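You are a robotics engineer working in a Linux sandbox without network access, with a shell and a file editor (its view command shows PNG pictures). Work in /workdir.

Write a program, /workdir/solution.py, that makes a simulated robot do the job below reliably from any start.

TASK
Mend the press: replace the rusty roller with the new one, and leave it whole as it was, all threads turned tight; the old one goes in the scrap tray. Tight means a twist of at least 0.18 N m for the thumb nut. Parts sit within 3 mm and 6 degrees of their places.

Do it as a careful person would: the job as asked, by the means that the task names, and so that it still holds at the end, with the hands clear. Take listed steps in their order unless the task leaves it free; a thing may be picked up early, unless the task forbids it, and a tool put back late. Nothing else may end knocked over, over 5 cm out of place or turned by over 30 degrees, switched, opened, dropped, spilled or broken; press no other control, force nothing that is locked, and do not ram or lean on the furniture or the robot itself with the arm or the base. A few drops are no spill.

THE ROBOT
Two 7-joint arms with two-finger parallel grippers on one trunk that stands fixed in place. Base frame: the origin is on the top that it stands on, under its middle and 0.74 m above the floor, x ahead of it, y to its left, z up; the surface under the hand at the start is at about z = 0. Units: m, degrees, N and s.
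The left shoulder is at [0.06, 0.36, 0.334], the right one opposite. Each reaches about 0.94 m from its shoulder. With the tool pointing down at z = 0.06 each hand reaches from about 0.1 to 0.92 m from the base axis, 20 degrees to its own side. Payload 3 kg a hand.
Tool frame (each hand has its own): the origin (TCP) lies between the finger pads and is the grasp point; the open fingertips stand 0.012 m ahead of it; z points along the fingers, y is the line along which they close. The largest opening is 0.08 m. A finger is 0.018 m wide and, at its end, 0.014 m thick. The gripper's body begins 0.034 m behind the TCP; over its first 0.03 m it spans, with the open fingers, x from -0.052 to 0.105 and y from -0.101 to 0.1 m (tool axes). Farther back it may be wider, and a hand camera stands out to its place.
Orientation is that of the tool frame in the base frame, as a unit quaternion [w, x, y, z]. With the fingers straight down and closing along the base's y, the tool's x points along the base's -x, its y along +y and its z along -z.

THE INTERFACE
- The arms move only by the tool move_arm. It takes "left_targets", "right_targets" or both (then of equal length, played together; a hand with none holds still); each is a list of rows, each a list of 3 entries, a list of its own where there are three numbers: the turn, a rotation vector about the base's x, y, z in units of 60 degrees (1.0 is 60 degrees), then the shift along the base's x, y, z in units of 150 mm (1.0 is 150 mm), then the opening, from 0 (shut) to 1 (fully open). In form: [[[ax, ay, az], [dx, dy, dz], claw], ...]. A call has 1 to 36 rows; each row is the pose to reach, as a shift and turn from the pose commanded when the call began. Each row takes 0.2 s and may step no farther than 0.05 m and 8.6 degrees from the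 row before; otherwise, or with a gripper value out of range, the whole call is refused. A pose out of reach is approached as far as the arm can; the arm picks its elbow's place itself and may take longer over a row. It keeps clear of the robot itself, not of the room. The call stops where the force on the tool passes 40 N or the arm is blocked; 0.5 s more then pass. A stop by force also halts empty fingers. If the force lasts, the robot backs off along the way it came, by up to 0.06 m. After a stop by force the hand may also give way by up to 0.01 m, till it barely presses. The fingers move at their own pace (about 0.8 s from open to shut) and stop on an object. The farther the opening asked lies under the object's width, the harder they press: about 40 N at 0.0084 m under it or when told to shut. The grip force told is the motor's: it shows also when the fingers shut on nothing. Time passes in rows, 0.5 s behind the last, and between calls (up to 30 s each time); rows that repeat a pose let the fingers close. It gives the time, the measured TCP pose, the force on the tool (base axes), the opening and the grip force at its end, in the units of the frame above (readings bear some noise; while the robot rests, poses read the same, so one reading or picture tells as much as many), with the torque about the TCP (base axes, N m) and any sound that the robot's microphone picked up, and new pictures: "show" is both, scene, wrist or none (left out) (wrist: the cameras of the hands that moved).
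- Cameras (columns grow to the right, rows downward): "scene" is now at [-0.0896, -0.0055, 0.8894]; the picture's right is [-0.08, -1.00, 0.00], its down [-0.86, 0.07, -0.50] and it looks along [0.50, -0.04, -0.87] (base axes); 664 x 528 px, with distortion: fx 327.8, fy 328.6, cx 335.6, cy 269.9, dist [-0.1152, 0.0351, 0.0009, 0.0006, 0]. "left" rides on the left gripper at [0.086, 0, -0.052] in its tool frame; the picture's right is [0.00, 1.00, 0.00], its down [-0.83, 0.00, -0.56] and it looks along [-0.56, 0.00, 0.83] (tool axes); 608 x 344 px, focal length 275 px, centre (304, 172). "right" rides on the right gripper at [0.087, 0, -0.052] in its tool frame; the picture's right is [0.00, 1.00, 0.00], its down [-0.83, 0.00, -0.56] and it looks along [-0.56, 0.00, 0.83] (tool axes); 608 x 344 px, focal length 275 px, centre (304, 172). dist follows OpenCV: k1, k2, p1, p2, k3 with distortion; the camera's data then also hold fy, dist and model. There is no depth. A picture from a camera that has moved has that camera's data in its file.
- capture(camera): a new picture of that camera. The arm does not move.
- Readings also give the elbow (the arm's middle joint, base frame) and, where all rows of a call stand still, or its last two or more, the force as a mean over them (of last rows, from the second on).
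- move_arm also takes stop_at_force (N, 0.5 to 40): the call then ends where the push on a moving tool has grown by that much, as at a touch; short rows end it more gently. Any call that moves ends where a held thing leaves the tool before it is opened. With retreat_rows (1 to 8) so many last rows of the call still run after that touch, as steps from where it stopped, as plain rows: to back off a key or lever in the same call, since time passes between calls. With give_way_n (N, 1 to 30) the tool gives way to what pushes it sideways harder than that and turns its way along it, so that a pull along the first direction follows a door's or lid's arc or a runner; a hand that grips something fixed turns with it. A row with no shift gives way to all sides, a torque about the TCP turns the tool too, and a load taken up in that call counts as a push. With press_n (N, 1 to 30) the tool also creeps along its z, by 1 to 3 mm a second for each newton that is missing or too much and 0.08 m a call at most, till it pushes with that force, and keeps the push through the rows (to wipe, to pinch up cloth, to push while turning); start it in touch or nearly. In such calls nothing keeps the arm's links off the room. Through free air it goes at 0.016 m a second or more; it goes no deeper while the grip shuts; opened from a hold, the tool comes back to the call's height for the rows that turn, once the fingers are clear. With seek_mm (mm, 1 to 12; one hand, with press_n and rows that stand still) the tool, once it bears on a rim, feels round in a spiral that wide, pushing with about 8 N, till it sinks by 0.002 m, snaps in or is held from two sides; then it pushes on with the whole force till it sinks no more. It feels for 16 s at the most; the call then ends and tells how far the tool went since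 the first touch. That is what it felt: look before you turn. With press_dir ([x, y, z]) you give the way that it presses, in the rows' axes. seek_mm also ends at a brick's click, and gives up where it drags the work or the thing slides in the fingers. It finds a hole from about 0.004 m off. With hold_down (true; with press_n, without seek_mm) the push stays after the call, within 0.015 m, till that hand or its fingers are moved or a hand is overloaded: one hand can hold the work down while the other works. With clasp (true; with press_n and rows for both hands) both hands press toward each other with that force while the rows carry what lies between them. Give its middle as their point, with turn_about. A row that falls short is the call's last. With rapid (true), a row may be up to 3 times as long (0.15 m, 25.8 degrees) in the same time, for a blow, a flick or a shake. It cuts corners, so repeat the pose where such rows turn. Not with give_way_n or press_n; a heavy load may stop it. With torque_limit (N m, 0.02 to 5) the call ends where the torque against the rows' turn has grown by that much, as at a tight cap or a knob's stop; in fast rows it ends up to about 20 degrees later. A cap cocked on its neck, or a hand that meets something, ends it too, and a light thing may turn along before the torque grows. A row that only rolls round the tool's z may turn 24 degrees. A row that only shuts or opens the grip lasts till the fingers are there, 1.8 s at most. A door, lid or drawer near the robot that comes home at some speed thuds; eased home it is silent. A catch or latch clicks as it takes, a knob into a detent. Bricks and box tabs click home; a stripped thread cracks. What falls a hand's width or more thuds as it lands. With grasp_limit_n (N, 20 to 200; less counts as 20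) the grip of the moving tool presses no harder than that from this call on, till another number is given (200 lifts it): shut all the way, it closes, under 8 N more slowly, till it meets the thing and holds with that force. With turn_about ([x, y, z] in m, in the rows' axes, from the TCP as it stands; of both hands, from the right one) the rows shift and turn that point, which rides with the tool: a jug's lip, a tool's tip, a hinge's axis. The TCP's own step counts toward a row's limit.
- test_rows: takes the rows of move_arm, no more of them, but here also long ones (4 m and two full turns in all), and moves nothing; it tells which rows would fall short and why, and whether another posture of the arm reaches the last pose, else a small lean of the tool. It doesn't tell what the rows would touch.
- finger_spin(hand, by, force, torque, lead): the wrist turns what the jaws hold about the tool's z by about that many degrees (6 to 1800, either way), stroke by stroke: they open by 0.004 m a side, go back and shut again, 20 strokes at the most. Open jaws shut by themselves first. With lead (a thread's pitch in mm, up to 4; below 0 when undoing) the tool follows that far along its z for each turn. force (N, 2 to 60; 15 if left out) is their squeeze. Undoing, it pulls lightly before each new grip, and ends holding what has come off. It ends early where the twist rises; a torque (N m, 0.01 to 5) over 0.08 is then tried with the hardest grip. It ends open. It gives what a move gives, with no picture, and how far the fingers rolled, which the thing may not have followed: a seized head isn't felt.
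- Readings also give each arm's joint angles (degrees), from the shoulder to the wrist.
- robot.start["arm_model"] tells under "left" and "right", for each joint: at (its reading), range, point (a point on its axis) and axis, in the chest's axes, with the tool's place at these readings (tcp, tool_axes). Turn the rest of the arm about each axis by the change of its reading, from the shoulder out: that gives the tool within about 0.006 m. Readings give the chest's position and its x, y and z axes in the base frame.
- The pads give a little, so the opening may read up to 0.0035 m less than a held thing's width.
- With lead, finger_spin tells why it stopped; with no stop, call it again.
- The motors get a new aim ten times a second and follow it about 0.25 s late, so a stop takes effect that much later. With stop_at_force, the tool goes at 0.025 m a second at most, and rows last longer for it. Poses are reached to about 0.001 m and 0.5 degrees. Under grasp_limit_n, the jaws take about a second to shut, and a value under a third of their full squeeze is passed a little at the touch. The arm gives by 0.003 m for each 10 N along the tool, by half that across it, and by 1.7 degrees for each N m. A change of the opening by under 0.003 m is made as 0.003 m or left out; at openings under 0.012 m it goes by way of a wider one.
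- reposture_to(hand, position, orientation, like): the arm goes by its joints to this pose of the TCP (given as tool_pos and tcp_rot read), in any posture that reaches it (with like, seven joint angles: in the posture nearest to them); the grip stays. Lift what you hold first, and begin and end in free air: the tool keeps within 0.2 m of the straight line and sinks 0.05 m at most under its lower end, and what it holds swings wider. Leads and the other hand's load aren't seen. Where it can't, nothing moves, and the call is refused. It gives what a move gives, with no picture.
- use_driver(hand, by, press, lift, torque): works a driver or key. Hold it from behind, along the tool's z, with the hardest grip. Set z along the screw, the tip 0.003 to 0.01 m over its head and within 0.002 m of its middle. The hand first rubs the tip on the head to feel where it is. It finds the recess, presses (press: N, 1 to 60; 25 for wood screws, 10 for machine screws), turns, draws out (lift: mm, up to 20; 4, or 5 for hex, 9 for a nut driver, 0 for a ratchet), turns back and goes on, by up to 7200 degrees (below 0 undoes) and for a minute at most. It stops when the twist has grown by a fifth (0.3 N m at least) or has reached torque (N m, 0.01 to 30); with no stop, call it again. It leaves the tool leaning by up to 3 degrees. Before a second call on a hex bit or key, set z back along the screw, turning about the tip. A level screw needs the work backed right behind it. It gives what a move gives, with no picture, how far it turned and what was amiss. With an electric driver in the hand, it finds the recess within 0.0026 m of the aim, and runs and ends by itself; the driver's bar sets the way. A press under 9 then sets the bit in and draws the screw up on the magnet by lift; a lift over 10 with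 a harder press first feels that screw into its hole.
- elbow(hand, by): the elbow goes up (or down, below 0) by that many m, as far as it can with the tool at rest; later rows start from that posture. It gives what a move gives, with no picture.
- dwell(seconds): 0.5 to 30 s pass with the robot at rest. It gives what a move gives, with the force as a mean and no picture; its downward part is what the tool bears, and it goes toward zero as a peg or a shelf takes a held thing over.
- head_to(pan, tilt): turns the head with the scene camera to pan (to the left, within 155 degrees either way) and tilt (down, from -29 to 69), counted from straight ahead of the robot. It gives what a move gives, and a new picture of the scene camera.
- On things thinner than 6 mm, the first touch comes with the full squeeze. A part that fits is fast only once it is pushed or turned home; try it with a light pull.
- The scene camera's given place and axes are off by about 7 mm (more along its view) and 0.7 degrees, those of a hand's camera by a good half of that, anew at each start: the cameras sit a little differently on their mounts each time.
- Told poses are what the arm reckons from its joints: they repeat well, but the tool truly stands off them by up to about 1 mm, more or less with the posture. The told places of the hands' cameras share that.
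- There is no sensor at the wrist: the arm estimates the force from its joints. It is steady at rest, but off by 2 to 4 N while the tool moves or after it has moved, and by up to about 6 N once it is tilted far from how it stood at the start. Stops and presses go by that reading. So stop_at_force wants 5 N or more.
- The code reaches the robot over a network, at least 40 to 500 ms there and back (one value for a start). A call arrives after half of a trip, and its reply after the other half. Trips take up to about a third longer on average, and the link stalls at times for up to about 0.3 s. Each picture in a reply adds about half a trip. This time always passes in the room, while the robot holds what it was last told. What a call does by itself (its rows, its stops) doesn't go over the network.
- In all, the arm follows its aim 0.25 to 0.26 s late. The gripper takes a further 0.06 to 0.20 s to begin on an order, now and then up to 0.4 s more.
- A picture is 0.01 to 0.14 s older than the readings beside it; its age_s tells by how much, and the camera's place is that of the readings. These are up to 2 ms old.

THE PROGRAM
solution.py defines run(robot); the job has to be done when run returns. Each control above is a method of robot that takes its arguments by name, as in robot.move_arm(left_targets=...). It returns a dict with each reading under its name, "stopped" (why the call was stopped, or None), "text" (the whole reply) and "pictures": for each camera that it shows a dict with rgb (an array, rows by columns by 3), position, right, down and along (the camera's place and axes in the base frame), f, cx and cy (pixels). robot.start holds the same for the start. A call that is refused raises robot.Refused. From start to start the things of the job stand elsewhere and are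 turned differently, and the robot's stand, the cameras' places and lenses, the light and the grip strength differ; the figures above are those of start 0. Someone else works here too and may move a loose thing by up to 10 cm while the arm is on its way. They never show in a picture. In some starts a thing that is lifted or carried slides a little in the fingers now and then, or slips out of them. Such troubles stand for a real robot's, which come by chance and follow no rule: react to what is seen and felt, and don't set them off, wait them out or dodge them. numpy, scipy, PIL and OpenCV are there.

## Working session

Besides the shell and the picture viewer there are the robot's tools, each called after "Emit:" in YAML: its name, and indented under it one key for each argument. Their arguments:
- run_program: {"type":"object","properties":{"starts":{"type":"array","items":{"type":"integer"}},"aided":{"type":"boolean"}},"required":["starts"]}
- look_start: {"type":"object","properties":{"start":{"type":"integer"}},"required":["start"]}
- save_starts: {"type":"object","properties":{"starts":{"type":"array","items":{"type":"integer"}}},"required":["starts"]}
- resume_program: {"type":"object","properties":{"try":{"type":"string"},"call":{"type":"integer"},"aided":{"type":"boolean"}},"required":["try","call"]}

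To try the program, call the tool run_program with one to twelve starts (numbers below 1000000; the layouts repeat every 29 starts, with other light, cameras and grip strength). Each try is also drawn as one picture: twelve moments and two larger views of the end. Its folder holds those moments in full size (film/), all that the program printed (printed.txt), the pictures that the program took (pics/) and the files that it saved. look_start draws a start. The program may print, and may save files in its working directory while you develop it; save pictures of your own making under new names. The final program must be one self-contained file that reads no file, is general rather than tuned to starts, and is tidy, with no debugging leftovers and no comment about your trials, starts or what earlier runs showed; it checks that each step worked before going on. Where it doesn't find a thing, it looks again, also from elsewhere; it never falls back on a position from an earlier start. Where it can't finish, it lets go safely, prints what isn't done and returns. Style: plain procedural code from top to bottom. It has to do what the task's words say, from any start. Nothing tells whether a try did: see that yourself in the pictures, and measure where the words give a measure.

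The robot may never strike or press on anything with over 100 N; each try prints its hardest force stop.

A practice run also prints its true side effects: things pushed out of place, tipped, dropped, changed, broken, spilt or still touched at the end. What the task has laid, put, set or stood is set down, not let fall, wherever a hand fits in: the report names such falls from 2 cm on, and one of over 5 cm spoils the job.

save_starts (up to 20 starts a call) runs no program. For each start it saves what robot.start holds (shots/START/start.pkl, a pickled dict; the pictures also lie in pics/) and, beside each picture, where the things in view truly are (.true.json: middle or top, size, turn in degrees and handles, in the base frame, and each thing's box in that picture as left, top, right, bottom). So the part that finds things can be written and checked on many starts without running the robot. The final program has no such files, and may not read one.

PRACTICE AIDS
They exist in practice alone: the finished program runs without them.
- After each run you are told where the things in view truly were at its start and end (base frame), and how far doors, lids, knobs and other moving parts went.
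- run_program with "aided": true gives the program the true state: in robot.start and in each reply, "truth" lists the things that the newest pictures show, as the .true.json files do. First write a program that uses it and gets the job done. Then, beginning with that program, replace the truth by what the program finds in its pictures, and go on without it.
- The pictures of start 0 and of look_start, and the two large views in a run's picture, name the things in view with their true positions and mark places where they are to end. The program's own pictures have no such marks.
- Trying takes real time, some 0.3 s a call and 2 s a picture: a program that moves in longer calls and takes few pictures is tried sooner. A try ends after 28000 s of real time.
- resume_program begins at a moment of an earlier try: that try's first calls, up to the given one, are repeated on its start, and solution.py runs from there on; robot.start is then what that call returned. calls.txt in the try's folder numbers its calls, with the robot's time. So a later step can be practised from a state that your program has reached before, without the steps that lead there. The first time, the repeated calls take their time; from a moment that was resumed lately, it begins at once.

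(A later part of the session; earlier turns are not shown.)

```bash
cd /workdir; cat src/b_vision.py
```

```text
# ---------------------------------------------------------------- seeing

def ramp(values, zero, one):
    return np.clip((values - zero) / (one - zero), 0, 1)


def colour_maps(image):
    """For each pixel and colour, from 0 to 1, how well they match. Light counts from that of the mat."""
    light = image.max(2)
    plain = light - image.min(2) < 0.19 * light
    mat = np.clip(np.median(np.r_[light[plain & (light < 95)], 60]), 35, 85)
    white = np.median(np.vstack([image[plain & (light > 1.7 * mat)], np.ones(3)]), 0)
    hue, strength, light = cv2.split(cv2.cvtColor(np.float32(image * white.mean() / white / mat), cv2.COLOR_RGB2HSV))
    teal, red, yellow, rust, wood = (ramp(abs((hue - middle + 180) % 360 - 180), width + 4, width - 4)
                                     for middle, width in ((178, 26), (355, 13), (42, 15), (18, 11), (38, 18)))
    return np.dstack([teal * ramp(strength, 0.25, 0.4), red * ramp(strength, 0.35, 0.5),
                      yellow * ramp(strength, 0.5, 0.62), rust * ramp(strength, 0.25, 0.4),
                      ramp(strength, 0.24, 0.16) * ramp(light, 1.2, 1.6),
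                      ramp(strength, 0.3, 0.18) * (0.35 + 0.65 * ramp(light, 1.15, 1.5)),
                      ramp(strength, 0.45, 0.3) * ramp(light, 1.75, 1.35),
                      wood * ramp(strength, 0.18, 0.26) * ramp(light, 1.1, 1.5), np.zeros_like(hue)])


def make_view(picture, tool, near):
    """A picture of the hand's camera, with the tool's pose and the shapes that ride with the hand."""
    image = cv2.GaussianBlur(picture['rgb'].astype(np.float32), (0, 0), 0.7)
    return SimpleNamespace(picture=picture, image=image, colours=colour_maps(image), tool=tool, near=near,
                           hand=job.hand, f=picture['f'], centre=np.array([picture['cx'], picture['cy']]) - 0.5,
                           size=np.array(image.shape[1::-1]))


def camera(view):
    return view.tool @ job.mounts[view.hand]


def others_in(view, thing=None):
    """All that is known to be in a picture besides a thing."""
    return known(thing, job.held) + [other for other in view.near if not thing or other.solids is not thing.solids]


def project(view, points):
    """The pixels of points, their depths, and which of them lie in the picture."""
    local = apply(inv(camera(view)), points)
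    pixels = local[..., :2] / np.maximum(local[..., 2:], MM) * view.f + view.centre
    return pixels, local[..., 2], ((pixels > 2) & (pixels < view.size - 3)).all(-1)


def sight(view, pixels):
    """The camera's place, and the rays through pixels, one unit deep."""
    eye = camera(view)
    return eye[:3, 3], np.c_[(pixels - view.centre) / view.f, np.ones(len(pixels))] @ eye[:3, :3].T


def sample(image, pixels):
    """Interpolated values at a two-dimensional array of pixels."""
    pixels = pixels.astype(np.float32)
    return cv2.remap(image, pixels[..., 0], pixels[..., 1], cv2.INTER_LINEAR, borderMode=cv2.BORDER_REPLICATE)


def unhidden(view, points, scene):
    eye = camera(view)[:3, 3]
    return project(view, points)[2] & (cast(scene, eye, points - eye, 0.3 * MM)[0] > 1)


def outline(thing, eye):
    """Points on a thing's sharp edges and on the flanks of its rods, and the edges' directions."""
    rows, eye = [thing.creases], apply(inv(thing.pose), eye)
    for _, middle, half, axis in thing.solids:
        if axis is not None:
            along = np.eye(3)[axis]
            toward = (eye - middle) * (1 - along)
            lean = min(1, half[axis - 1] / norm(toward))
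            for side in (-1, 1):
                out = (lean * toward + side * np.sqrt(1 - lean ** 2) * np.cross(along, toward)) / norm(toward)
                points = middle + out * half + spread(0.9 * half[axis], 3 * MM) * along
                points = points[~within(thing.solids, points + 0.2 * MM * out)]
                rows.append((points, np.tile(along, (len(points), 1))))
    points, along = (np.vstack(column) for column in zip(*rows))
    return apply(thing.pose, points), along @ thing.pose[:3, :3].T


def find_edges(view, thing, reach):
    """Looks for each visible edge point of a thing within reach pixels of where it should be."""
    scene = others_in(view, thing) + [thing]
    points, along = outline(thing, camera(view)[:3, 3])
    seen = unhidden(view, points, scene)
    if seen.sum() < 4:
        return None
    points, pixels = points[seen], project(view, points[seen])[0]
    run = project(view, points + 0.1 * MM * along[seen])[0] - pixels
    run /= norm(run, axis=1)[:, None] + 1e-12
    across = run[:, ::-1] * (1, -1)
    steps = np.arange(-reach - 2, reach + 2.1, 0.5)
    lines = pixels[:, None] + steps[:, None] * across[:, None]
    profile = np.mean([sample(view.image, lines + k * run[:, None]) for k in (-1.5, 0, 1.5)], 0)
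    slope = norm(profile[:, 5:-3] - profile[:, 3:-5], axis=2)
    contrast = slope / (profile[:, 4:-4].mean(2) + 30)
    index = np.arange(len(points))
    maps = view.colours[tuple(np.clip(lines.round().astype(int), 0, view.size - 1).T[::-1])].transpose(1, 0, 2)
    before, after = (cast(scene, *sight(view, pixels + k * across))[1] for k in (-1.5, 1.5))
    fitting = 1.0
    for part_of_line, own, facing in ((maps[:, :-8], before, after), (maps[:, 8:], after, before)):
        fitting = fitting * np.where(own[:, None] == OTHER, 1 - part_of_line[index, :, facing],
                                     part_of_line[index, :, own])
    merit = contrast / (contrast + 0.1) * (0.4 + 0.6 * fitting)
    peaks = (slope[:, 1:-1] >= slope[:, :-2]) * (slope[:, 1:-1] > slope[:, 2:])
    best = (merit[:, 1:-1] * peaks * np.exp(-(steps[5:-5] / reach) ** 2)).argmax(1) + 1
    low, peak, high = (slope[index, best + k] for k in (-1, 0, 1))
    offset = steps[best + 4] + 0.25 * np.clip((low - high) / np.minimum(low - 2 * peak + high, -1e-6), -1, 1)
    weight = peaks.any(1) * ramp(contrast[index, best], 0.025, 0.1) * (0.4 + 0.6 * fitting[index, best])
    return SimpleNamespace(points=points, pixels=pixels, across=across, merit=merit, offset=offset,
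                           weight=weight, border=before != after)


def vote(views, thing, slack, axes):
    """Moves a thing to that of many poses nearby where its edges meet those in the pictures best."""
    start = thing.pose
    for scale, reach in ((1.2, 30), (0.4, 14), (0.15, 8)):
        poses, votes, count = scatter(thing.pose, slack * scale, 1500, axes), 0, 1
        for view in views:
            edges = find_edges(view, thing, reach)
            if edges is not None:
                own = apply(inv(thing.pose), edges.points)
                pixels = project(view, apply(poses, own))[0]
                steps = (((pixels - edges.pixels) * edges.across).sum(2) + reach) * 2
                merit = cv2.blur(edges.merit, (reach // 4 * 2 - 1, 1))
                votes += merit[np.arange(len(own)), np.clip(steps.round().astype(int), 0, 4 * reach)].sum(1)
                count += len(own)
        turns = Rotation.from_matrix(poses[:, :3, :3] @ start[:3, :3].T).as_rotvec()
        strain = np.c_[(poses[:, :3, 3] - start[:3, 3]) @ axes, turns @ axes] / (slack + 1e-6)
        thing.pose = poses[np.argmax(votes / count - 0.008 * (strain ** 2).sum(1))]


def fit(views, thing, slack, axes=np.eye(3), mount_slack=0.0, reaches=(4, 3, 2)):
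    """Moves a thing, and with mount_slack turns the camera about the tool centre, till the edges agree.

    slack tells by how much each of three shifts and three turns, in the given axes, may be off.
    """
    slack, total = np.r_[slack, [mount_slack] * 3], np.zeros(9)
    for reach in reaches:
        rows, offsets, weights = [np.zeros((0, 9))], [[]], [[]]
        for view in views:
            eye, edges = camera(view), find_edges(view, thing, reach)
            if edges is not None:
                local = apply(inv(eye), edges.points)
                pull = np.c_[edges.across, -(edges.across * local[:, :2]).sum(1) / local[:, 2]] * view.f / local[:, 2:]
                push = pull @ eye[:3, :3].T
                rows.append(slack * np.c_[push @ axes, np.cross(edges.points - thing.pose[:3, 3], push) @ axes,
                                          np.cross(view.tool[:3, 3] - edges.points, push) @ view.tool[:3, :3]])
                offsets.append(edges.offset), weights.append(edges.weight)
        rows, offsets, weights = np.vstack(rows), np.concatenate(offsets), np.concatenate(weights)
        step = np.zeros(9)
        for width in np.geomspace(reach, reach / 4, 8):
            weighted = rows.T * weights / (1 + ((offsets - rows @ step) / width) ** 2)
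            step = np.linalg.solve(weighted @ rows + np.eye(9), weighted @ offsets - total)
        total += step
        shift, turn, swivel = (step * slack).reshape(3, 3)
        thing.pose = nudged(thing.pose, axes @ shift, axes @ turn)
        job.mounts[job.hand] = pose(turn=swivel) @ job.mounts[job.hand]


def agreement(views, thing):
    """From 0 to 1, how well the pictures show the thing where it is thought to be."""
    inner = apply(thing.pose, thing.middle + thing.half / 2 * [[1, 1, 0], [1, -1, 0], [-1, 1, 0], [-1, -1, 0]])
    if any(within(other.solids, apply(inv(other.pose), inner)).sum() > 2 for other in known(thing)):
        return 0
    if lowest(thing, thing.pose) < on_map(job.floor, inner).min() - 5 * MM:
        return 0
    sums = np.full(5, 1e-9)
    for view in views:
        points, sides, colours = thing.skin
        points = apply(thing.pose, points)
        area = np.maximum(0, ((camera(view)[:3, 3] - points) * (sides @ thing.pose[:3, :3].T)).sum(1))
        seen = unhidden(view, points, others_in(view, thing) + [thing])
        column, row = project(view, points[seen])[0].round().astype(int).T
        sums[:3] += area.sum(), area[seen].sum(), area[seen] @ view.colours[row, column, colours[seen]]
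        edges = find_edges(view, thing, 3)
        if edges is not None:
            count = np.where(edges.border, 1, 0.3)
            sums[3:] += count.sum(), count @ (ramp(edges.weight, 0, 0.6) * ramp(abs(edges.offset), 1.8, 0.8))
    whole, visible, coloured, expected, found = sums
    return ramp(visible / whole, 0.03, 0.12) * ramp(coloured / visible, 0.2, 0.75) * found / expected


def evidence(view, thing):
    """Per pixel and colour, how much better the thing explains it than what else is known there.

    Bright steel looks like much of the press, so it keeps some credit in front of it.
    """
    pixels = np.dstack(np.meshgrid(*(np.arange(0, n, 2) for n in view.size)))
    depth, behind = cast(others_in(view, thing), *sight(view, pixels.reshape(-1, 2)))
    maps = view.colours[::2, ::2]
    behind = behind.reshape(maps.shape[:2] + (1,))
    explained = np.take_along_axis(maps, behind, 2) * np.where(np.arange(OTHER + 1) == STEEL, 0.6, 1)
    width = int(thing.radius * view.f / camera(view)[2, 3]) + 6
    around = cv2.blur(maps * (behind == OTHER), (width, width))
    return maps - np.maximum(explained, 0.3 + 0.5 * around), depth.reshape(maps.shape[:2])


def rate(thing, poses, views, proofs, count):
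    """How much of the pictures each of many poses of a thing would explain."""
    points, sides, colours = (column[:count] for column in thing.skin)
    sides = sides * ((sides @ thing.skin[1].T > 0).sum(1) / (sides @ sides.T > 0).sum(1))[:, None]
    scores = np.zeros(len(poses))
    for view, (gain, depth) in zip(views, proofs):
        for k in range(0, len(poses), 2000):
            local = (inv(camera(view)) @ poses[k:k + 2000]).astype(np.float32)
            x, y, z = (local[:, :3, :3] @ points.T.astype(np.float32) + local[:, :3, 3:]).transpose(1, 0, 2)
            z = np.maximum(z, MM)
            eye = -np.einsum('nji,nj->ni', local[:, :3, :3], local[:, :3, 3])
            area = np.maximum(0, eye @ sides.T - (points * sides).sum(1)) / norm(eye, axis=1)[:, None]
            column, row = (((w / z * view.f + c) / 2).round().astype(int) for w, c in zip((x, y), view.centre))
            seen = (column >= 0) & (column < depth.shape[1]) & (row >= 0) & (row < depth.shape[0])
            column, row = column * seen, row * seen
            scores[k:k + 2000] += (area * seen * (z < depth[row, column] + 3 * MM) * gain[row, column, colours]).sum(1)
    return scores


def settle(views, thing, slack, axes=np.eye(3)):
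    """Refines a pose that is nearly right, and gives its agreement."""
    vote(views, thing, slack, axes)
    fit(views, thing, slack, axes)
    return agreement(views, thing)


def afloat(thing, place):
    """How far over the table, or over a known thing, a thing would be at a pose."""
    points = apply(place, thing.creases[0])
    drops = cast(known(thing), points + 3 * MM * Z, -Z)[0] - 3 * MM
    return np.minimum(drops, points[:, 2] - on_map(job.floor, points)).min()


def search(views, thing, guesses, slack, tries=5, hunches=()):
    """Refines a thing's pose, hunches, and the most telling of many guesses. Keeps the best, gives its agreement."""
    proofs = [evidence(view, thing) for view in views]
    scores, found = rate(thing, guesses, views, proofs, 90), []
    for thing.pose in [thing.pose, *hunches]:
        if thing.pose is not None:
            found.append((settle(views, thing, slack), 1.1, thing.pose))
    for _ in range(tries):
        first = thing.pose = guesses[scores.argmax()]
        for scale in (1.5, 1, 0.5):
            near = scatter(thing.pose, FLAT * scale, 150)
            thing.pose = near[rate(thing, near, views, proofs, 400).argmax()]
        found.append((settle(views, thing, slack), 1.0, thing.pose))
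        alike = np.einsum('nij,ij->n', guesses[:, :3, :3], first[:3, :3]) > 2.7
        scores[alike & (norm(guesses[:, :3, 3] - first[:3, 3], axis=1) < thing.radius / 2)] = -np.inf
    qualities, favour, poses = map(np.array, zip(*found))
    favour *= 1 - 0.3 * ramp(np.abs([afloat(thing, place) for place in poses]), 1.5 * MM, 4 * MM)
    best = np.argmax(qualities * favour * np.maximum(rate(thing, poses, views, proofs, 400), 1e-6) ** 0.7)
    thing.pose = poses[best]
    return qualities[best]


def scatter(start, slack, count, axes=np.eye(3)):
    """A pose, followed by random ones around it."""
    moves = job.random.normal(size=(count, 6)) * slack
    moves[0] = 0
    return nudged(start, moves[:, :3] @ axes.T, moves[:, 3:] @ axes.T)


def lying(thing, place, reach, count, askew=0.0):
    """Random poses near a place, of a thing that rests on the mat or on something: on a face, or askew."""
    rests = pose(turn=np.array([0 * X, 2 * X, X, -X, Y, -Y]) * 90 * DEG)
    face = job.random.integers(thing.faces, size=count) * job.random.integers(2, size=count)
    leans = job.random.normal(size=(count, 3)) * (X + Y) * 25 * DEG * (job.random.random((count, 1)) < askew)
    poses = pose(turn=leans) @ pose(turn=job.random.uniform(-np.pi, np.pi, (count, 1)) * Z) @ rests[face]
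    middles = np.c_[place[:2] + job.random.uniform(-reach, reach, (count, 2)), np.ones(count)]
    ground, below = on_map(job.floor, middles), 1 - cast(known(thing), middles, -Z)[0]
    middles[:, 2] = np.where(job.random.random(count) < 0.7, np.maximum(below, ground), ground)
    poses[:, :3, 3] = middles + (abs(poses[:, 2, :3]) @ thing.half)[:, None] * Z - poses[:, :3, :3] @ thing.middle
    return poses[on_map(job.clutter, middles) < ground + 0.06]


def rolled(thing, level):
    """The poses of a thing rolled onto each of its sides and laid down there: level, or at its present lean."""
    rolls = pose(turn=[roll.as_rotvec() for roll in Rotation.create_group('O') if roll.apply(X).sum() > 0])
    middle = thing.pose @ pose(thing.middle)
    upward = middle[:3, abs(middle[2, :3]).argmax()]
    poses = nudged(middle, turn=level * upward[2] * np.cross(upward, Z)) @ rolls @ pose(-thing.middle)
    return np.array([nudged(place, -afloat(thing, place) * Z) for place in poses])


# ---------------------------------------------------------------- the map of the table

def blank_map():
    job.cells = np.mgrid[-0.2:1.0:CELL, -0.9:0.9:CELL, 0:1][..., 0].transpose(1, 2, 0)
    job.bare, job.open, job.mat = np.zeros((3, *job.cells.shape[:2]), bool)
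    job.floor = job.clutter = np.full(job.cells.shape[:2], MAT)


def on_map(layer, points):
    index = ((points[..., :2] - job.cells[0, 0, :2]) / CELL).round().astype(int)
    index = np.clip(index, 0, np.array(layer.shape) - 1)
    return layer[index[..., 0], index[..., 1]]


def depth_in(region):
    """For each cell of a region, how far it lies from the region's edge."""
    return cv2.distanceTransform(np.uint8(region), cv2.DIST_L2, 5) * CELL


def round_press(region):
    """The piece of a region that hangs together with the press's place."""
    _, labels = cv2.connectedComponents(np.uint8(region))
    return labels == on_map(labels, centre(job.press))


def map_table(views):
    """Notes where the pictures show bare mat or table.

    Whatever covers the rest may be steep and tall. Behind the press it may be a board that leans back,
    and beyond the table's far edge there may be a wall.
    """
    ground = job.press.pose[2, 3]
    points = job.cells.reshape(-1, 3) + ground * Z
    for view in views:
        seen = np.flatnonzero(unhidden(view, points, others_in(view)))
        column, row = project(view, points[seen])[0].round().astype(int).T
        job.bare.flat[seen] = view.colours[row, column, BLACK] > 0.7
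        job.open.flat[seen] |= view.colours[row, column, WOOD] > 0.6
    taken = tops(job.held) > -np.inf
    if not job.mat.any():
        patch = cv2.findNonZero(np.uint8(round_press(depth_in(job.bare | taken) > 2 * CELL)))
        corners = np.int32(cv2.boxPoints(cv2.minAreaRect(patch)).round())
        job.mat = depth_in(cv2.fillConvexPoly(np.ones(taken.shape, np.uint8), corners, 0)) <= 2 * CELL
        job.floor = np.where(job.mat, ground, ground - MAT)
    job.bare &= job.mat
    table = round_press(depth_in(~(job.mat | job.open | taken)) <= CELL)
    job.open &= table
    ahead = job.cells[..., 0]
    behind = ahead - np.maximum.accumulate(np.where(table | (ahead < centre(job.press)[0]), ahead, -1))
    job.clutter = job.floor + np.minimum(2 * np.maximum(depth_in(~table), behind), 0.26)
    job.clutter[ahead > np.percentile(ahead[table], 99) - 0.01] = 2


def tops(*besides):
    """For each cell, the height of the known thing that stands there."""
    return 1 - cast(known(*besides), job.cells.reshape(-1, 3) + Z, -Z)[0].reshape(job.cells.shape[:2])


def skyline(thing, daring=0):
    """For each cell, the height of what stands there besides a thing. With daring, unknown things count as lower."""
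    clutter = np.where(job.clutter < 1, job.floor + (job.clutter - job.floor) / 2 ** daring, job.clutter)
    return np.maximum(tops(thing), clutter)


def clash(tools, gap, heights):
    """For each of a stack of tool poses, how deep the hand would reach into what stands on the table."""
    points = apply(tools, hand_points(gap))
    return (on_map(heights, points) - points[..., 2]).max(1)
```

```bash
cd /workdir; cat src/c_motion.py src/d_look.py
```

```text
# ---------------------------------------------------------------- moving

def call(control, **arguments):
    """Works a control that gives readings. Tells why it stopped, if it did."""
    try:
        job.reply = getattr(job.robot, control)(**arguments)
    except job.robot.Refused as refusal:
        raise Setback(f'{control} was refused: {refusal}')
    return job.reply['stopped']


def reading(name):
    return job.reply[f'{job.hand}_{name}']


def measured():
    w, x, y, z = reading('tcp_rot')
    return pose(reading('tool_pos'), Rotation.from_quat([x, y, z, w]).as_rotvec())


def from_shoulder(place, hand):
    return place[..., :2] - job.reply['chest position'][:2] - job.arms[hand]['point'][0][:2]


def in_range(place, hand):
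    distance = norm(from_shoulder(place, hand), axis=-1)
    return (distance > 0.31) & (distance < 0.78)


def easy_yaw(place):
    """The hand's turn at which the wrist stands in the middle of its range."""
    away = from_shoulder(place, job.hand)
    return np.arctan2(away[..., 1], away[..., 0]) + SIDES[job.hand] * np.mean(job.arms[job.hand]['range'][6]) * DEG


def wrap(angle):
    return (angle + np.pi) % (2 * np.pi) - np.pi


def twist(tool):
    """How far a pose turns the wrist from the middle of its range."""
    return wrap(np.arctan2(-tool[..., 0, 1], tool[..., 1, 1]) - easy_yaw(tool[..., :3, 3]))


def strain(tools):
    """A cost for tool poses that twist the wrist, or bring the hand near the robot's trunk or shoulders."""
    wrists = tools[:, :3, 3] - 0.2 * tools[:, :3, 2]
    ahead, away = np.minimum(wrists[:, 0], tools[:, 0, 3]), norm(from_shoulder(wrists, job.hand), axis=1)
    return (twist(tools) / (130 * DEG)) ** 4 + 10 * (ramp(ahead, 0.19, 0.05) + ramp(away, 0.31, 0.2))


def wound():
    """How far the wrist stands from the middle of its range."""
    return SIDES[job.hand] * (reading('joint angles')[6] - np.mean(job.arms[job.hand]['range'][6])) * DEG


def course(goal):
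    """The shift, lean and turn about the vertical that lead to a pose within the wrist's range."""
    winding = wrap(wound() + twist(goal) - twist(job.tool)) - wound()
    swing = winding + wrap(easy_yaw(goal[:3, 3]) - easy_yaw(job.tool[:3, 3]))
    return *between(job.tool, nudged(goal, turn=-swing * Z)), swing


def part_way(start, way, shares):
    shift, lean, swing = way
    return [nudged(nudged(start, share * shift, share * lean), turn=share * swing * Z) for share in shares]


def targets(path):
    """Tool poses as the rows of a call."""
    return {f'{job.hand}_targets': [[(turn / (60 * DEG)).tolist(), (shift / 0.15).tolist(), job.opening / 0.08]
                                    for shift, turn in (between(job.tool, tool) for tool in path)]}


def move(path, **options):
    """Plays tool poses and keeps track of the commanded pose and of the held thing. Tells if it touched."""
    way = path[-1][:3, 3] - job.tool[:3, 3]
    stopped = call('move_arm', **targets(path), **options) or ''
    shift, turn = between(path[-1], measured())
    if 'as much as was asked' in stopped:
        job.tool = nudged(path[-1], way * (shift @ way) / (way @ way))
    elif stopped or norm(shift) > 4 * MM or norm(turn) > 3 * DEG:
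        job.tool = measured()
    else:
        job.tool = nudged(path[-1], 0.25 * shift, 0.25 * turn)
    if job.held:
        thing = job.held
        thing.pose = measured() @ job.hold
        if 'left the tool' in stopped or reading('finger_gap') < 0.5 * job.span:
            job.held, thing.lost = None, True
            raise Setback(f'the {thing.name} slipped out of the fingers')
    if 'out of reach' in job.reply['text']:
        job.tool, job.cramped = measured(), True
        raise Setback('the arm fell short')
    if stopped and 'stop_at_force' not in options:
        raise Setback(f'the hand met something: {stopped}')
    return bool(stopped)


def line(goal):
    """Goes straight to a pose through free air, starting and ending softly."""
    start, way = job.tool, course(goal)
    rows = 1.5 * max(norm(way[0]) / (0.035 if job.held else 0.047), (norm(way[1]) + abs(way[2])) / (8.2 * DEG))
    legs = int(rows / 27) + 1
    times = np.linspace(0, 1, int(rows / legs) + 3)[1:]
    for leg in range(legs):
        move(part_way(start, way, (leg + times ** 2 * (3 - 2 * times)) / legs))


def touch(shift, force=6, pace=3 * MM):
    """Shifts the hand slowly till it meets something. Tells whether it did."""
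    legs = int(norm(shift) / pace / 35) + 1
    shares = np.linspace(0, 1, int(norm(shift) / pace / legs) + 2)[1:, None] / legs
    return any(move([nudged(job.tool, step) for step in shares * shift], stop_at_force=force) for _ in range(legs))


def creep(goal):
    """Shifts the hand slowly to a pose nearby. Tells whether it got there."""
    for _ in range(3):
        if norm(goal[:3, 3] - job.tool[:3, 3]) > 3 * MM:
            touch(goal[:3, 3] - job.tool[:3, 3], 8, 4.5 * MM)
    return norm(goal[:3, 3] - job.tool[:3, 3]) < 3 * MM


def hang(tool):
    """How far the fingers or the held thing reach below the tool centre."""
    if not job.held:
        return 0.015
    return max(0.015, tool[2, 3] - lowest(job.held, tool @ job.hold))


def raised(tool, level):
    return nudged(tool, max(0, level - tool[2, 3]) * Z)


def safe_level(goal):
    """The height at which the hand passes over all that is known to stand on its way to a pose."""
    start, way = job.tool, goal[:2, 3] - job.tool[:2, 3]
    if norm(way) < 0.01 and norm(between(start, goal)[1]) < 8 * DEG:
        return 0
    path = np.array(part_way(start, course(goal), np.linspace(0, 1, 9)))
    level = max(start[2, 3], goal[2, 3], 0 if job.held else 0.22,
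                max(path[:, 2, 3] + clash(path, job.opening, job.clutter)) + hang(goal))
    for thing in known(job.held):
        off = centre(thing)[:2] - start[:2, 3]
        if norm(off - way * np.clip(off @ way / (way @ way + 1e-9), 0, 1)) < thing.radius + 0.1:
            top = centre(thing)[2] + abs(thing.pose[2, :3]) @ thing.half
            level = max(level, top + max(hang(start), hang(goal)) + 0.015)
    return level


def reachable(goal):
    """Whether the arm can travel to a pose, and back off from it."""
    level = safe_level(goal)
    path = [raised(tool, level) for tool in part_way(job.tool, course(goal), np.linspace(0, 1, 7))]
    path += [raised(goal, (level + goal[2, 3]) / 2), goal, goal @ pose(-HOVER * Z)]
    return level < 0.7 and 'fall short' not in job.robot.test_rows(**targets(path))['text']


def travel(goal, opening=0.08):
    """Goes up, across and down. Empty fingers take on the opening on the way across."""
    level = safe_level(goal)
    if job.tool[2, 3] < level - 3 * MM:
        line(raised(job.tool, level))
    if not job.held:
        job.opening = min(opening, 0.08)
    if goal[2, 3] < level - 3 * MM:
        line(raised(goal, level))
    line(goal)


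def set_jaws(opening):
    job.opening = min(opening, 0.08)
    move([job.tool] * 3)


def spin(nut, degrees, **options):
    """Turns a thumb nut in strokes that keep the wrist off its stops. Tells why it stopped, if it did."""
    line(nudged(job.tool, turn=(np.sign(degrees) * BACKSWING - wound()) * Z))
    stopped = call('finger_spin', hand=job.hand, by=degrees, lead=float(np.sign(degrees)), **options) or ''
    job.tool, job.opening = measured(), reading('finger_gap')
    if 'come off' not in stopped and job.opening < nut.width + 4 * MM:
        set_jaws(nut.width + 8 * MM)
    return stopped


def take_hand(hand):
    job.hand = hand
    job.tool, job.opening = measured(), min(0.08, reading('finger_gap'))


def unwind():
    """If the arm is cramped or its upper arm twisted, brings it to a plain posture high over the press."""
    if not job.cramped and abs(reading('joint angles')[2]) < 35:
        return
    place = job.press.pose[:3, 3] * (1, 1, 0) + 0.36 * Z
    for share in (0, 0.1, 0.2, 0.3):
        if job.tool[2, 3] < 0.28:
            with suppress(Setback):
                line(nudged(raised(job.tool, 0.3), share * (place - job.tool[:3, 3]) * (1, 1, 0)))
    for shift in ((0, 0, 0), (0, 0, 0.1), (0.1, 0.15, 0.05), (0, 0.15, 0.15)):
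        goal = place + np.array(shift) * (1, SIDES[job.hand], 1)
        x, y, z, w = Rotation.from_matrix(aim(goal, easy_yaw(goal))[:3, :3]).as_quat()
        ahead, aside = from_shoulder(goal, job.hand)
        with suppress(Setback):
            call('reposture_to', hand=job.hand, position=goal.tolist(), orientation=[w, x, y, z],
                 like=[float(abs(np.arctan2(aside, ahead)) / DEG), -15, 0, 125, 0, 70, -45])
            job.tool, job.cramped = measured(), False
            return


def rest():
    """Takes the hand in use out of the way."""
    travel(aim((0.33, 0.62 * SIDES[job.hand], 0.4)))


# ---------------------------------------------------------------- looking for things

def look():
    move([job.tool], show='wrist')
    held = [shape(job.held.solids, job.held.pose)] if job.held else []
    return make_view(job.reply['pictures'][job.hand], measured(), [fingers(measured(), reading('finger_gap')), *held])


def look_at(target, stands):
    """Pictures of a place from stands (turn of the wrist and lean in degrees, distance), or from near them."""
    views, heights = [], cv2.dilate(skyline(job.held), np.ones((9, 9)))
    for turn, pitch, distance in stands:
        turns = sorted(range(-135, 136, 15), key=lambda other: abs(other - turn))
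        for farther, other in ((farther, other) for farther in (0, 0.07, 0.14) for other in turns[:9]):
            tool = aim(target, easy_yaw(target) + other * DEG, pitch * DEG)
            tool = tool @ pose(-np.array([0.086, 0, -0.052]) - (distance + farther) * np.array([-0.56, 0, 0.83]))
            free = clash(tool[None], 0.08, heights)[0] < -hang(tool)
            near = norm(from_shoulder(tool[:3, 3], job.hand)) < 0.72
            if free and near and abs(twist(tool)) < 140 * DEG and reachable(tool):
                travel(tool)
                views.append(look())
                break
    if not views:
        job.cramped = True
        raise NoView('the hand cannot get a view')
    return views


def teal_places(picture):
    """Where the largest teal patches of a scene picture lie, taken at half the press's height."""
    image = cv2.GaussianBlur(picture['rgb'].astype(np.float32), (0, 0), 0.7)
    _, _, stats, middles = cv2.connectedComponentsWithStats(np.uint8(colour_maps(image)[..., TEAL] > 0.5))
    lens = np.array([[picture['f'], 0, picture['cx']], [0, picture.get('fy', picture['f']), picture['cy']], Z])
    places = []
    for k in 1 + np.argsort(-stats[1:, cv2.CC_STAT_AREA])[:2]:
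        right, down = cv2.undistortPoints(middles[k].reshape(1, 1, 2), lens, picture.get('dist')).ravel()
        ray = right * picture['right'] + down * picture['down'] + picture['along']
        place = picture['position'] + ray * (0.11 - picture['position'][2]) / ray[2]
        if ray[2] < 0 and in_range(place, job.hand):
            places.append(place)
    return places


def place_camera(views):
    """Measures the camera's place on the hand by the finger pads, which stay sharp where pictures are blended."""
    blend = {**views[0].picture, 'rgb': np.mean([view.picture['rgb'] for view in views], 0)}
    view, pads = make_view(blend, views[0].tool, []), pads_model()
    found = []
    for pads.pose in scatter(view.tool, SHIFTED, 12):
        found.append((settle([view], pads, SHIFTED), pads.pose))
    pads.pose = max(found, key=lambda option: option[0])[1]
    fit([view], pads, SHIFTED)
    job.mounts[job.hand] = inv(pads.pose) @ camera(view)


def calibrate(place):
    """Finds the press near a place, and how the hand's camera sits. Gives the pictures."""
    press, former, mount = job.press, job.press.pose, job.mounts[job.hand]
    views = look_at(place * (1, 1, 0) + (press.middle[2] + 0.06) * Z,
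                    [(-90, 0, 0.2), (0, -20, 0.22), (0, 30, 0.26), (90, 0, 0.2)])
    press.pose = None
    if len(views) > 2:
        place_camera(views)
        search(views, press, lying(press, place, 0.07, 15000), FLAT)
        for reaches in ((10, 7, 5), (4, 3, 2, 2)):
            fit(views, press, FLAT + (0, 0, MM, 0, 0, 0), mount_slack=0.6 * DEG, reaches=reaches)
        if min(agreement([view], press) for view in views) > 0.4:
            return views
    press.pose, job.mounts[job.hand] = former, mount
    raise Setback('this is not the press')


def find_press():
    """Looks round with the head for the press, then measures it with the hand's camera."""
    for pan, tilt in ((0, 62), (0, 62), (30, 55), (-30, 55), (0, 40)):
        call('head_to', pan=pan, tilt=tilt)
        for place in teal_places(job.reply['pictures']['scene']):
            with suppress(Setback):
                return calibrate(place)
        rest()
    raise GiveUp('the press is nowhere to be seen')


def use_hand_for(*places):
    """Changes to the hand that reaches the places best, or else to the favoured one, unless a thing is held."""
    hand = max(SIDES, key=lambda hand: ([in_range(place, hand) for place in places], hand == job.favoured))
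    if hand != job.hand and not job.held:
        rest()
        take_hand(hand)


def measure(thing, slack):
    """Looks closely and from three sides at a thing that has been spotted. Gives its agreement."""
    views = look_at(centre(thing), [(side, 5, 0.15 + thing.radius) for side in (-90, 0, 90)])
    guesses = lying(thing, centre(thing), 0.02 + thing.radius / 2, 20000, askew=0.4 * thing.lost)
    search(views, thing, np.vstack([guesses, scatter(thing.pose, slack, 300)]), slack, tries=12)
    for level in (True, False) if thing.faces > 1 else ():
        search(views, thing, rolled(thing, level), slack, tries=12)
    fit(views, thing, slack)
    quality = agreement(views, thing)
    if quality > 0.45:
        map_table(views)
    return quality


def find(thing):
    """Looks for a thing where it was last, then all over the table."""
    last = job.press.pose if thing.pose is None else thing.pose
    slack, hunches, thing.lost = FLAT, [], hasattr(thing, 'seat')
    if thing.lost:
        slack, hunches = FREE, pose(np.linspace(0, thing.rim, 4)[:, None] * Z) @ job.press.pose @ thing.seat
    around = [(0, -0.2), (0, 0.2), (-0.15, 0), (0.15, 0), (0.1, -0.45), (0, 0.45), (0.25, -0.25)]
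    places = [last[:3, 3]] * 2 + [apply(job.press.pose, np.array([u, v, 0])) for u, v in around] + [last[:3, 3]]
    best, found, before = 0.45, None, thing.pose
    use_hand_for(last[:3, 3])
    for k, place in enumerate(places, job.setbacks):
        place = place * (1, 1, 0) + 0.04 * Z
        try:
            unwind()
            views = look_at(place, [((60, -60, 0)[k % 3], 20, 0.34 - 0.04 * (k % 2))])
            map_table(views)
            guesses = [lying(thing, place, reach, 30000, askew=0.2 * thing.lost) for reach in (0.1, 0.27)]
            if search(views, thing, np.vstack(guesses), slack, 8, hunches) > 0.2:
                quality = measure(thing, slack)
                if quality > best:
                    best, found = quality, thing.pose
        except NoView:
            pass
        finally:
            thing.pose = before
        if best > 0.6:
            break
    if found is None:
        job.setbacks += 2
        raise Setback(f'the {thing.name} is nowhere to be seen')
    thing.pose, thing.lost = nearest(thing, found, last), False


def still_there(thing, view):
    """Brings a resting thing's pose up to date, and tells whether it lay where it was thought to lie."""
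    before = thing.pose
    quality = search([view], thing, scatter(before, np.array([0.05, 0.05, 0, 0, 0, 15 * DEG]), 5000), FLAT, tries=3)
    if quality > 0.4 and apart(thing, before, thing.pose) < 8 * MM:
        thing.pose = nearest(thing, thing.pose, before)
        return True
    thing.pose = before
    find(thing)
    return False


def check_on(thing):
    """Goes to look whether a thing lies where it is thought to lie."""
    return still_there(thing, look_at(centre(thing), [(0, 0, 0.15 + thing.radius)])[0])


def check_hold(view, ignore=0.0):
    """Measures how the held thing sits in the fingers, or marks it lost. A change under ignore is taken for noise."""
    thing, tool = job.held, measured()
    for slack in (HELD, 2.5 * HELD, FREE, 2 * FREE):
        thing.pose = tool @ job.hold
        thing.lost = settle([view], thing, slack, tool[:3, :3]) < 0.45
        if not thing.lost:
            break
    if not thing.lost and apart(thing, tool @ job.hold, thing.pose) > ignore:
        job.hold = inv(tool) @ thing.pose
    thing.pose = tool @ job.hold


def survey():
    """Finds the press, the scrap tray and the new roller, and maps the free places around them."""
    take_hand('left')
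    find_press()
    rest()
    take_hand('right')
    views = find_press()
    wide = [view for side in (-0.2, 0.2) for view in look_at(apply(job.press.pose, side * Y), [(0, 25, 0.4)])]
    either_way, qualities = job.press.pose @ job.press.twins, []
    for job.press.pose in either_way:
        qualities.append(agreement(wide, job.press))
    job.press.pose = either_way[np.argmax(qualities)]
    map_table(views + wide)
    for thing in (job.tray, job.new):
        guesses = lying(thing, job.press.pose[:3, 3], 0.36, 100000)
        on_mat = on_map(depth_in(job.floor == job.floor.max()), guesses[:, :3, 3]) > thing.half[0] + 2 * CELL
        seen = search(wide, thing, guesses[on_mat], FLAT, tries=8) > 0.4
        thing.pose = nearest(thing, thing.pose, job.press.pose) if seen else None


def locate(thing):
    if thing.pose is None:
        find(thing)
```

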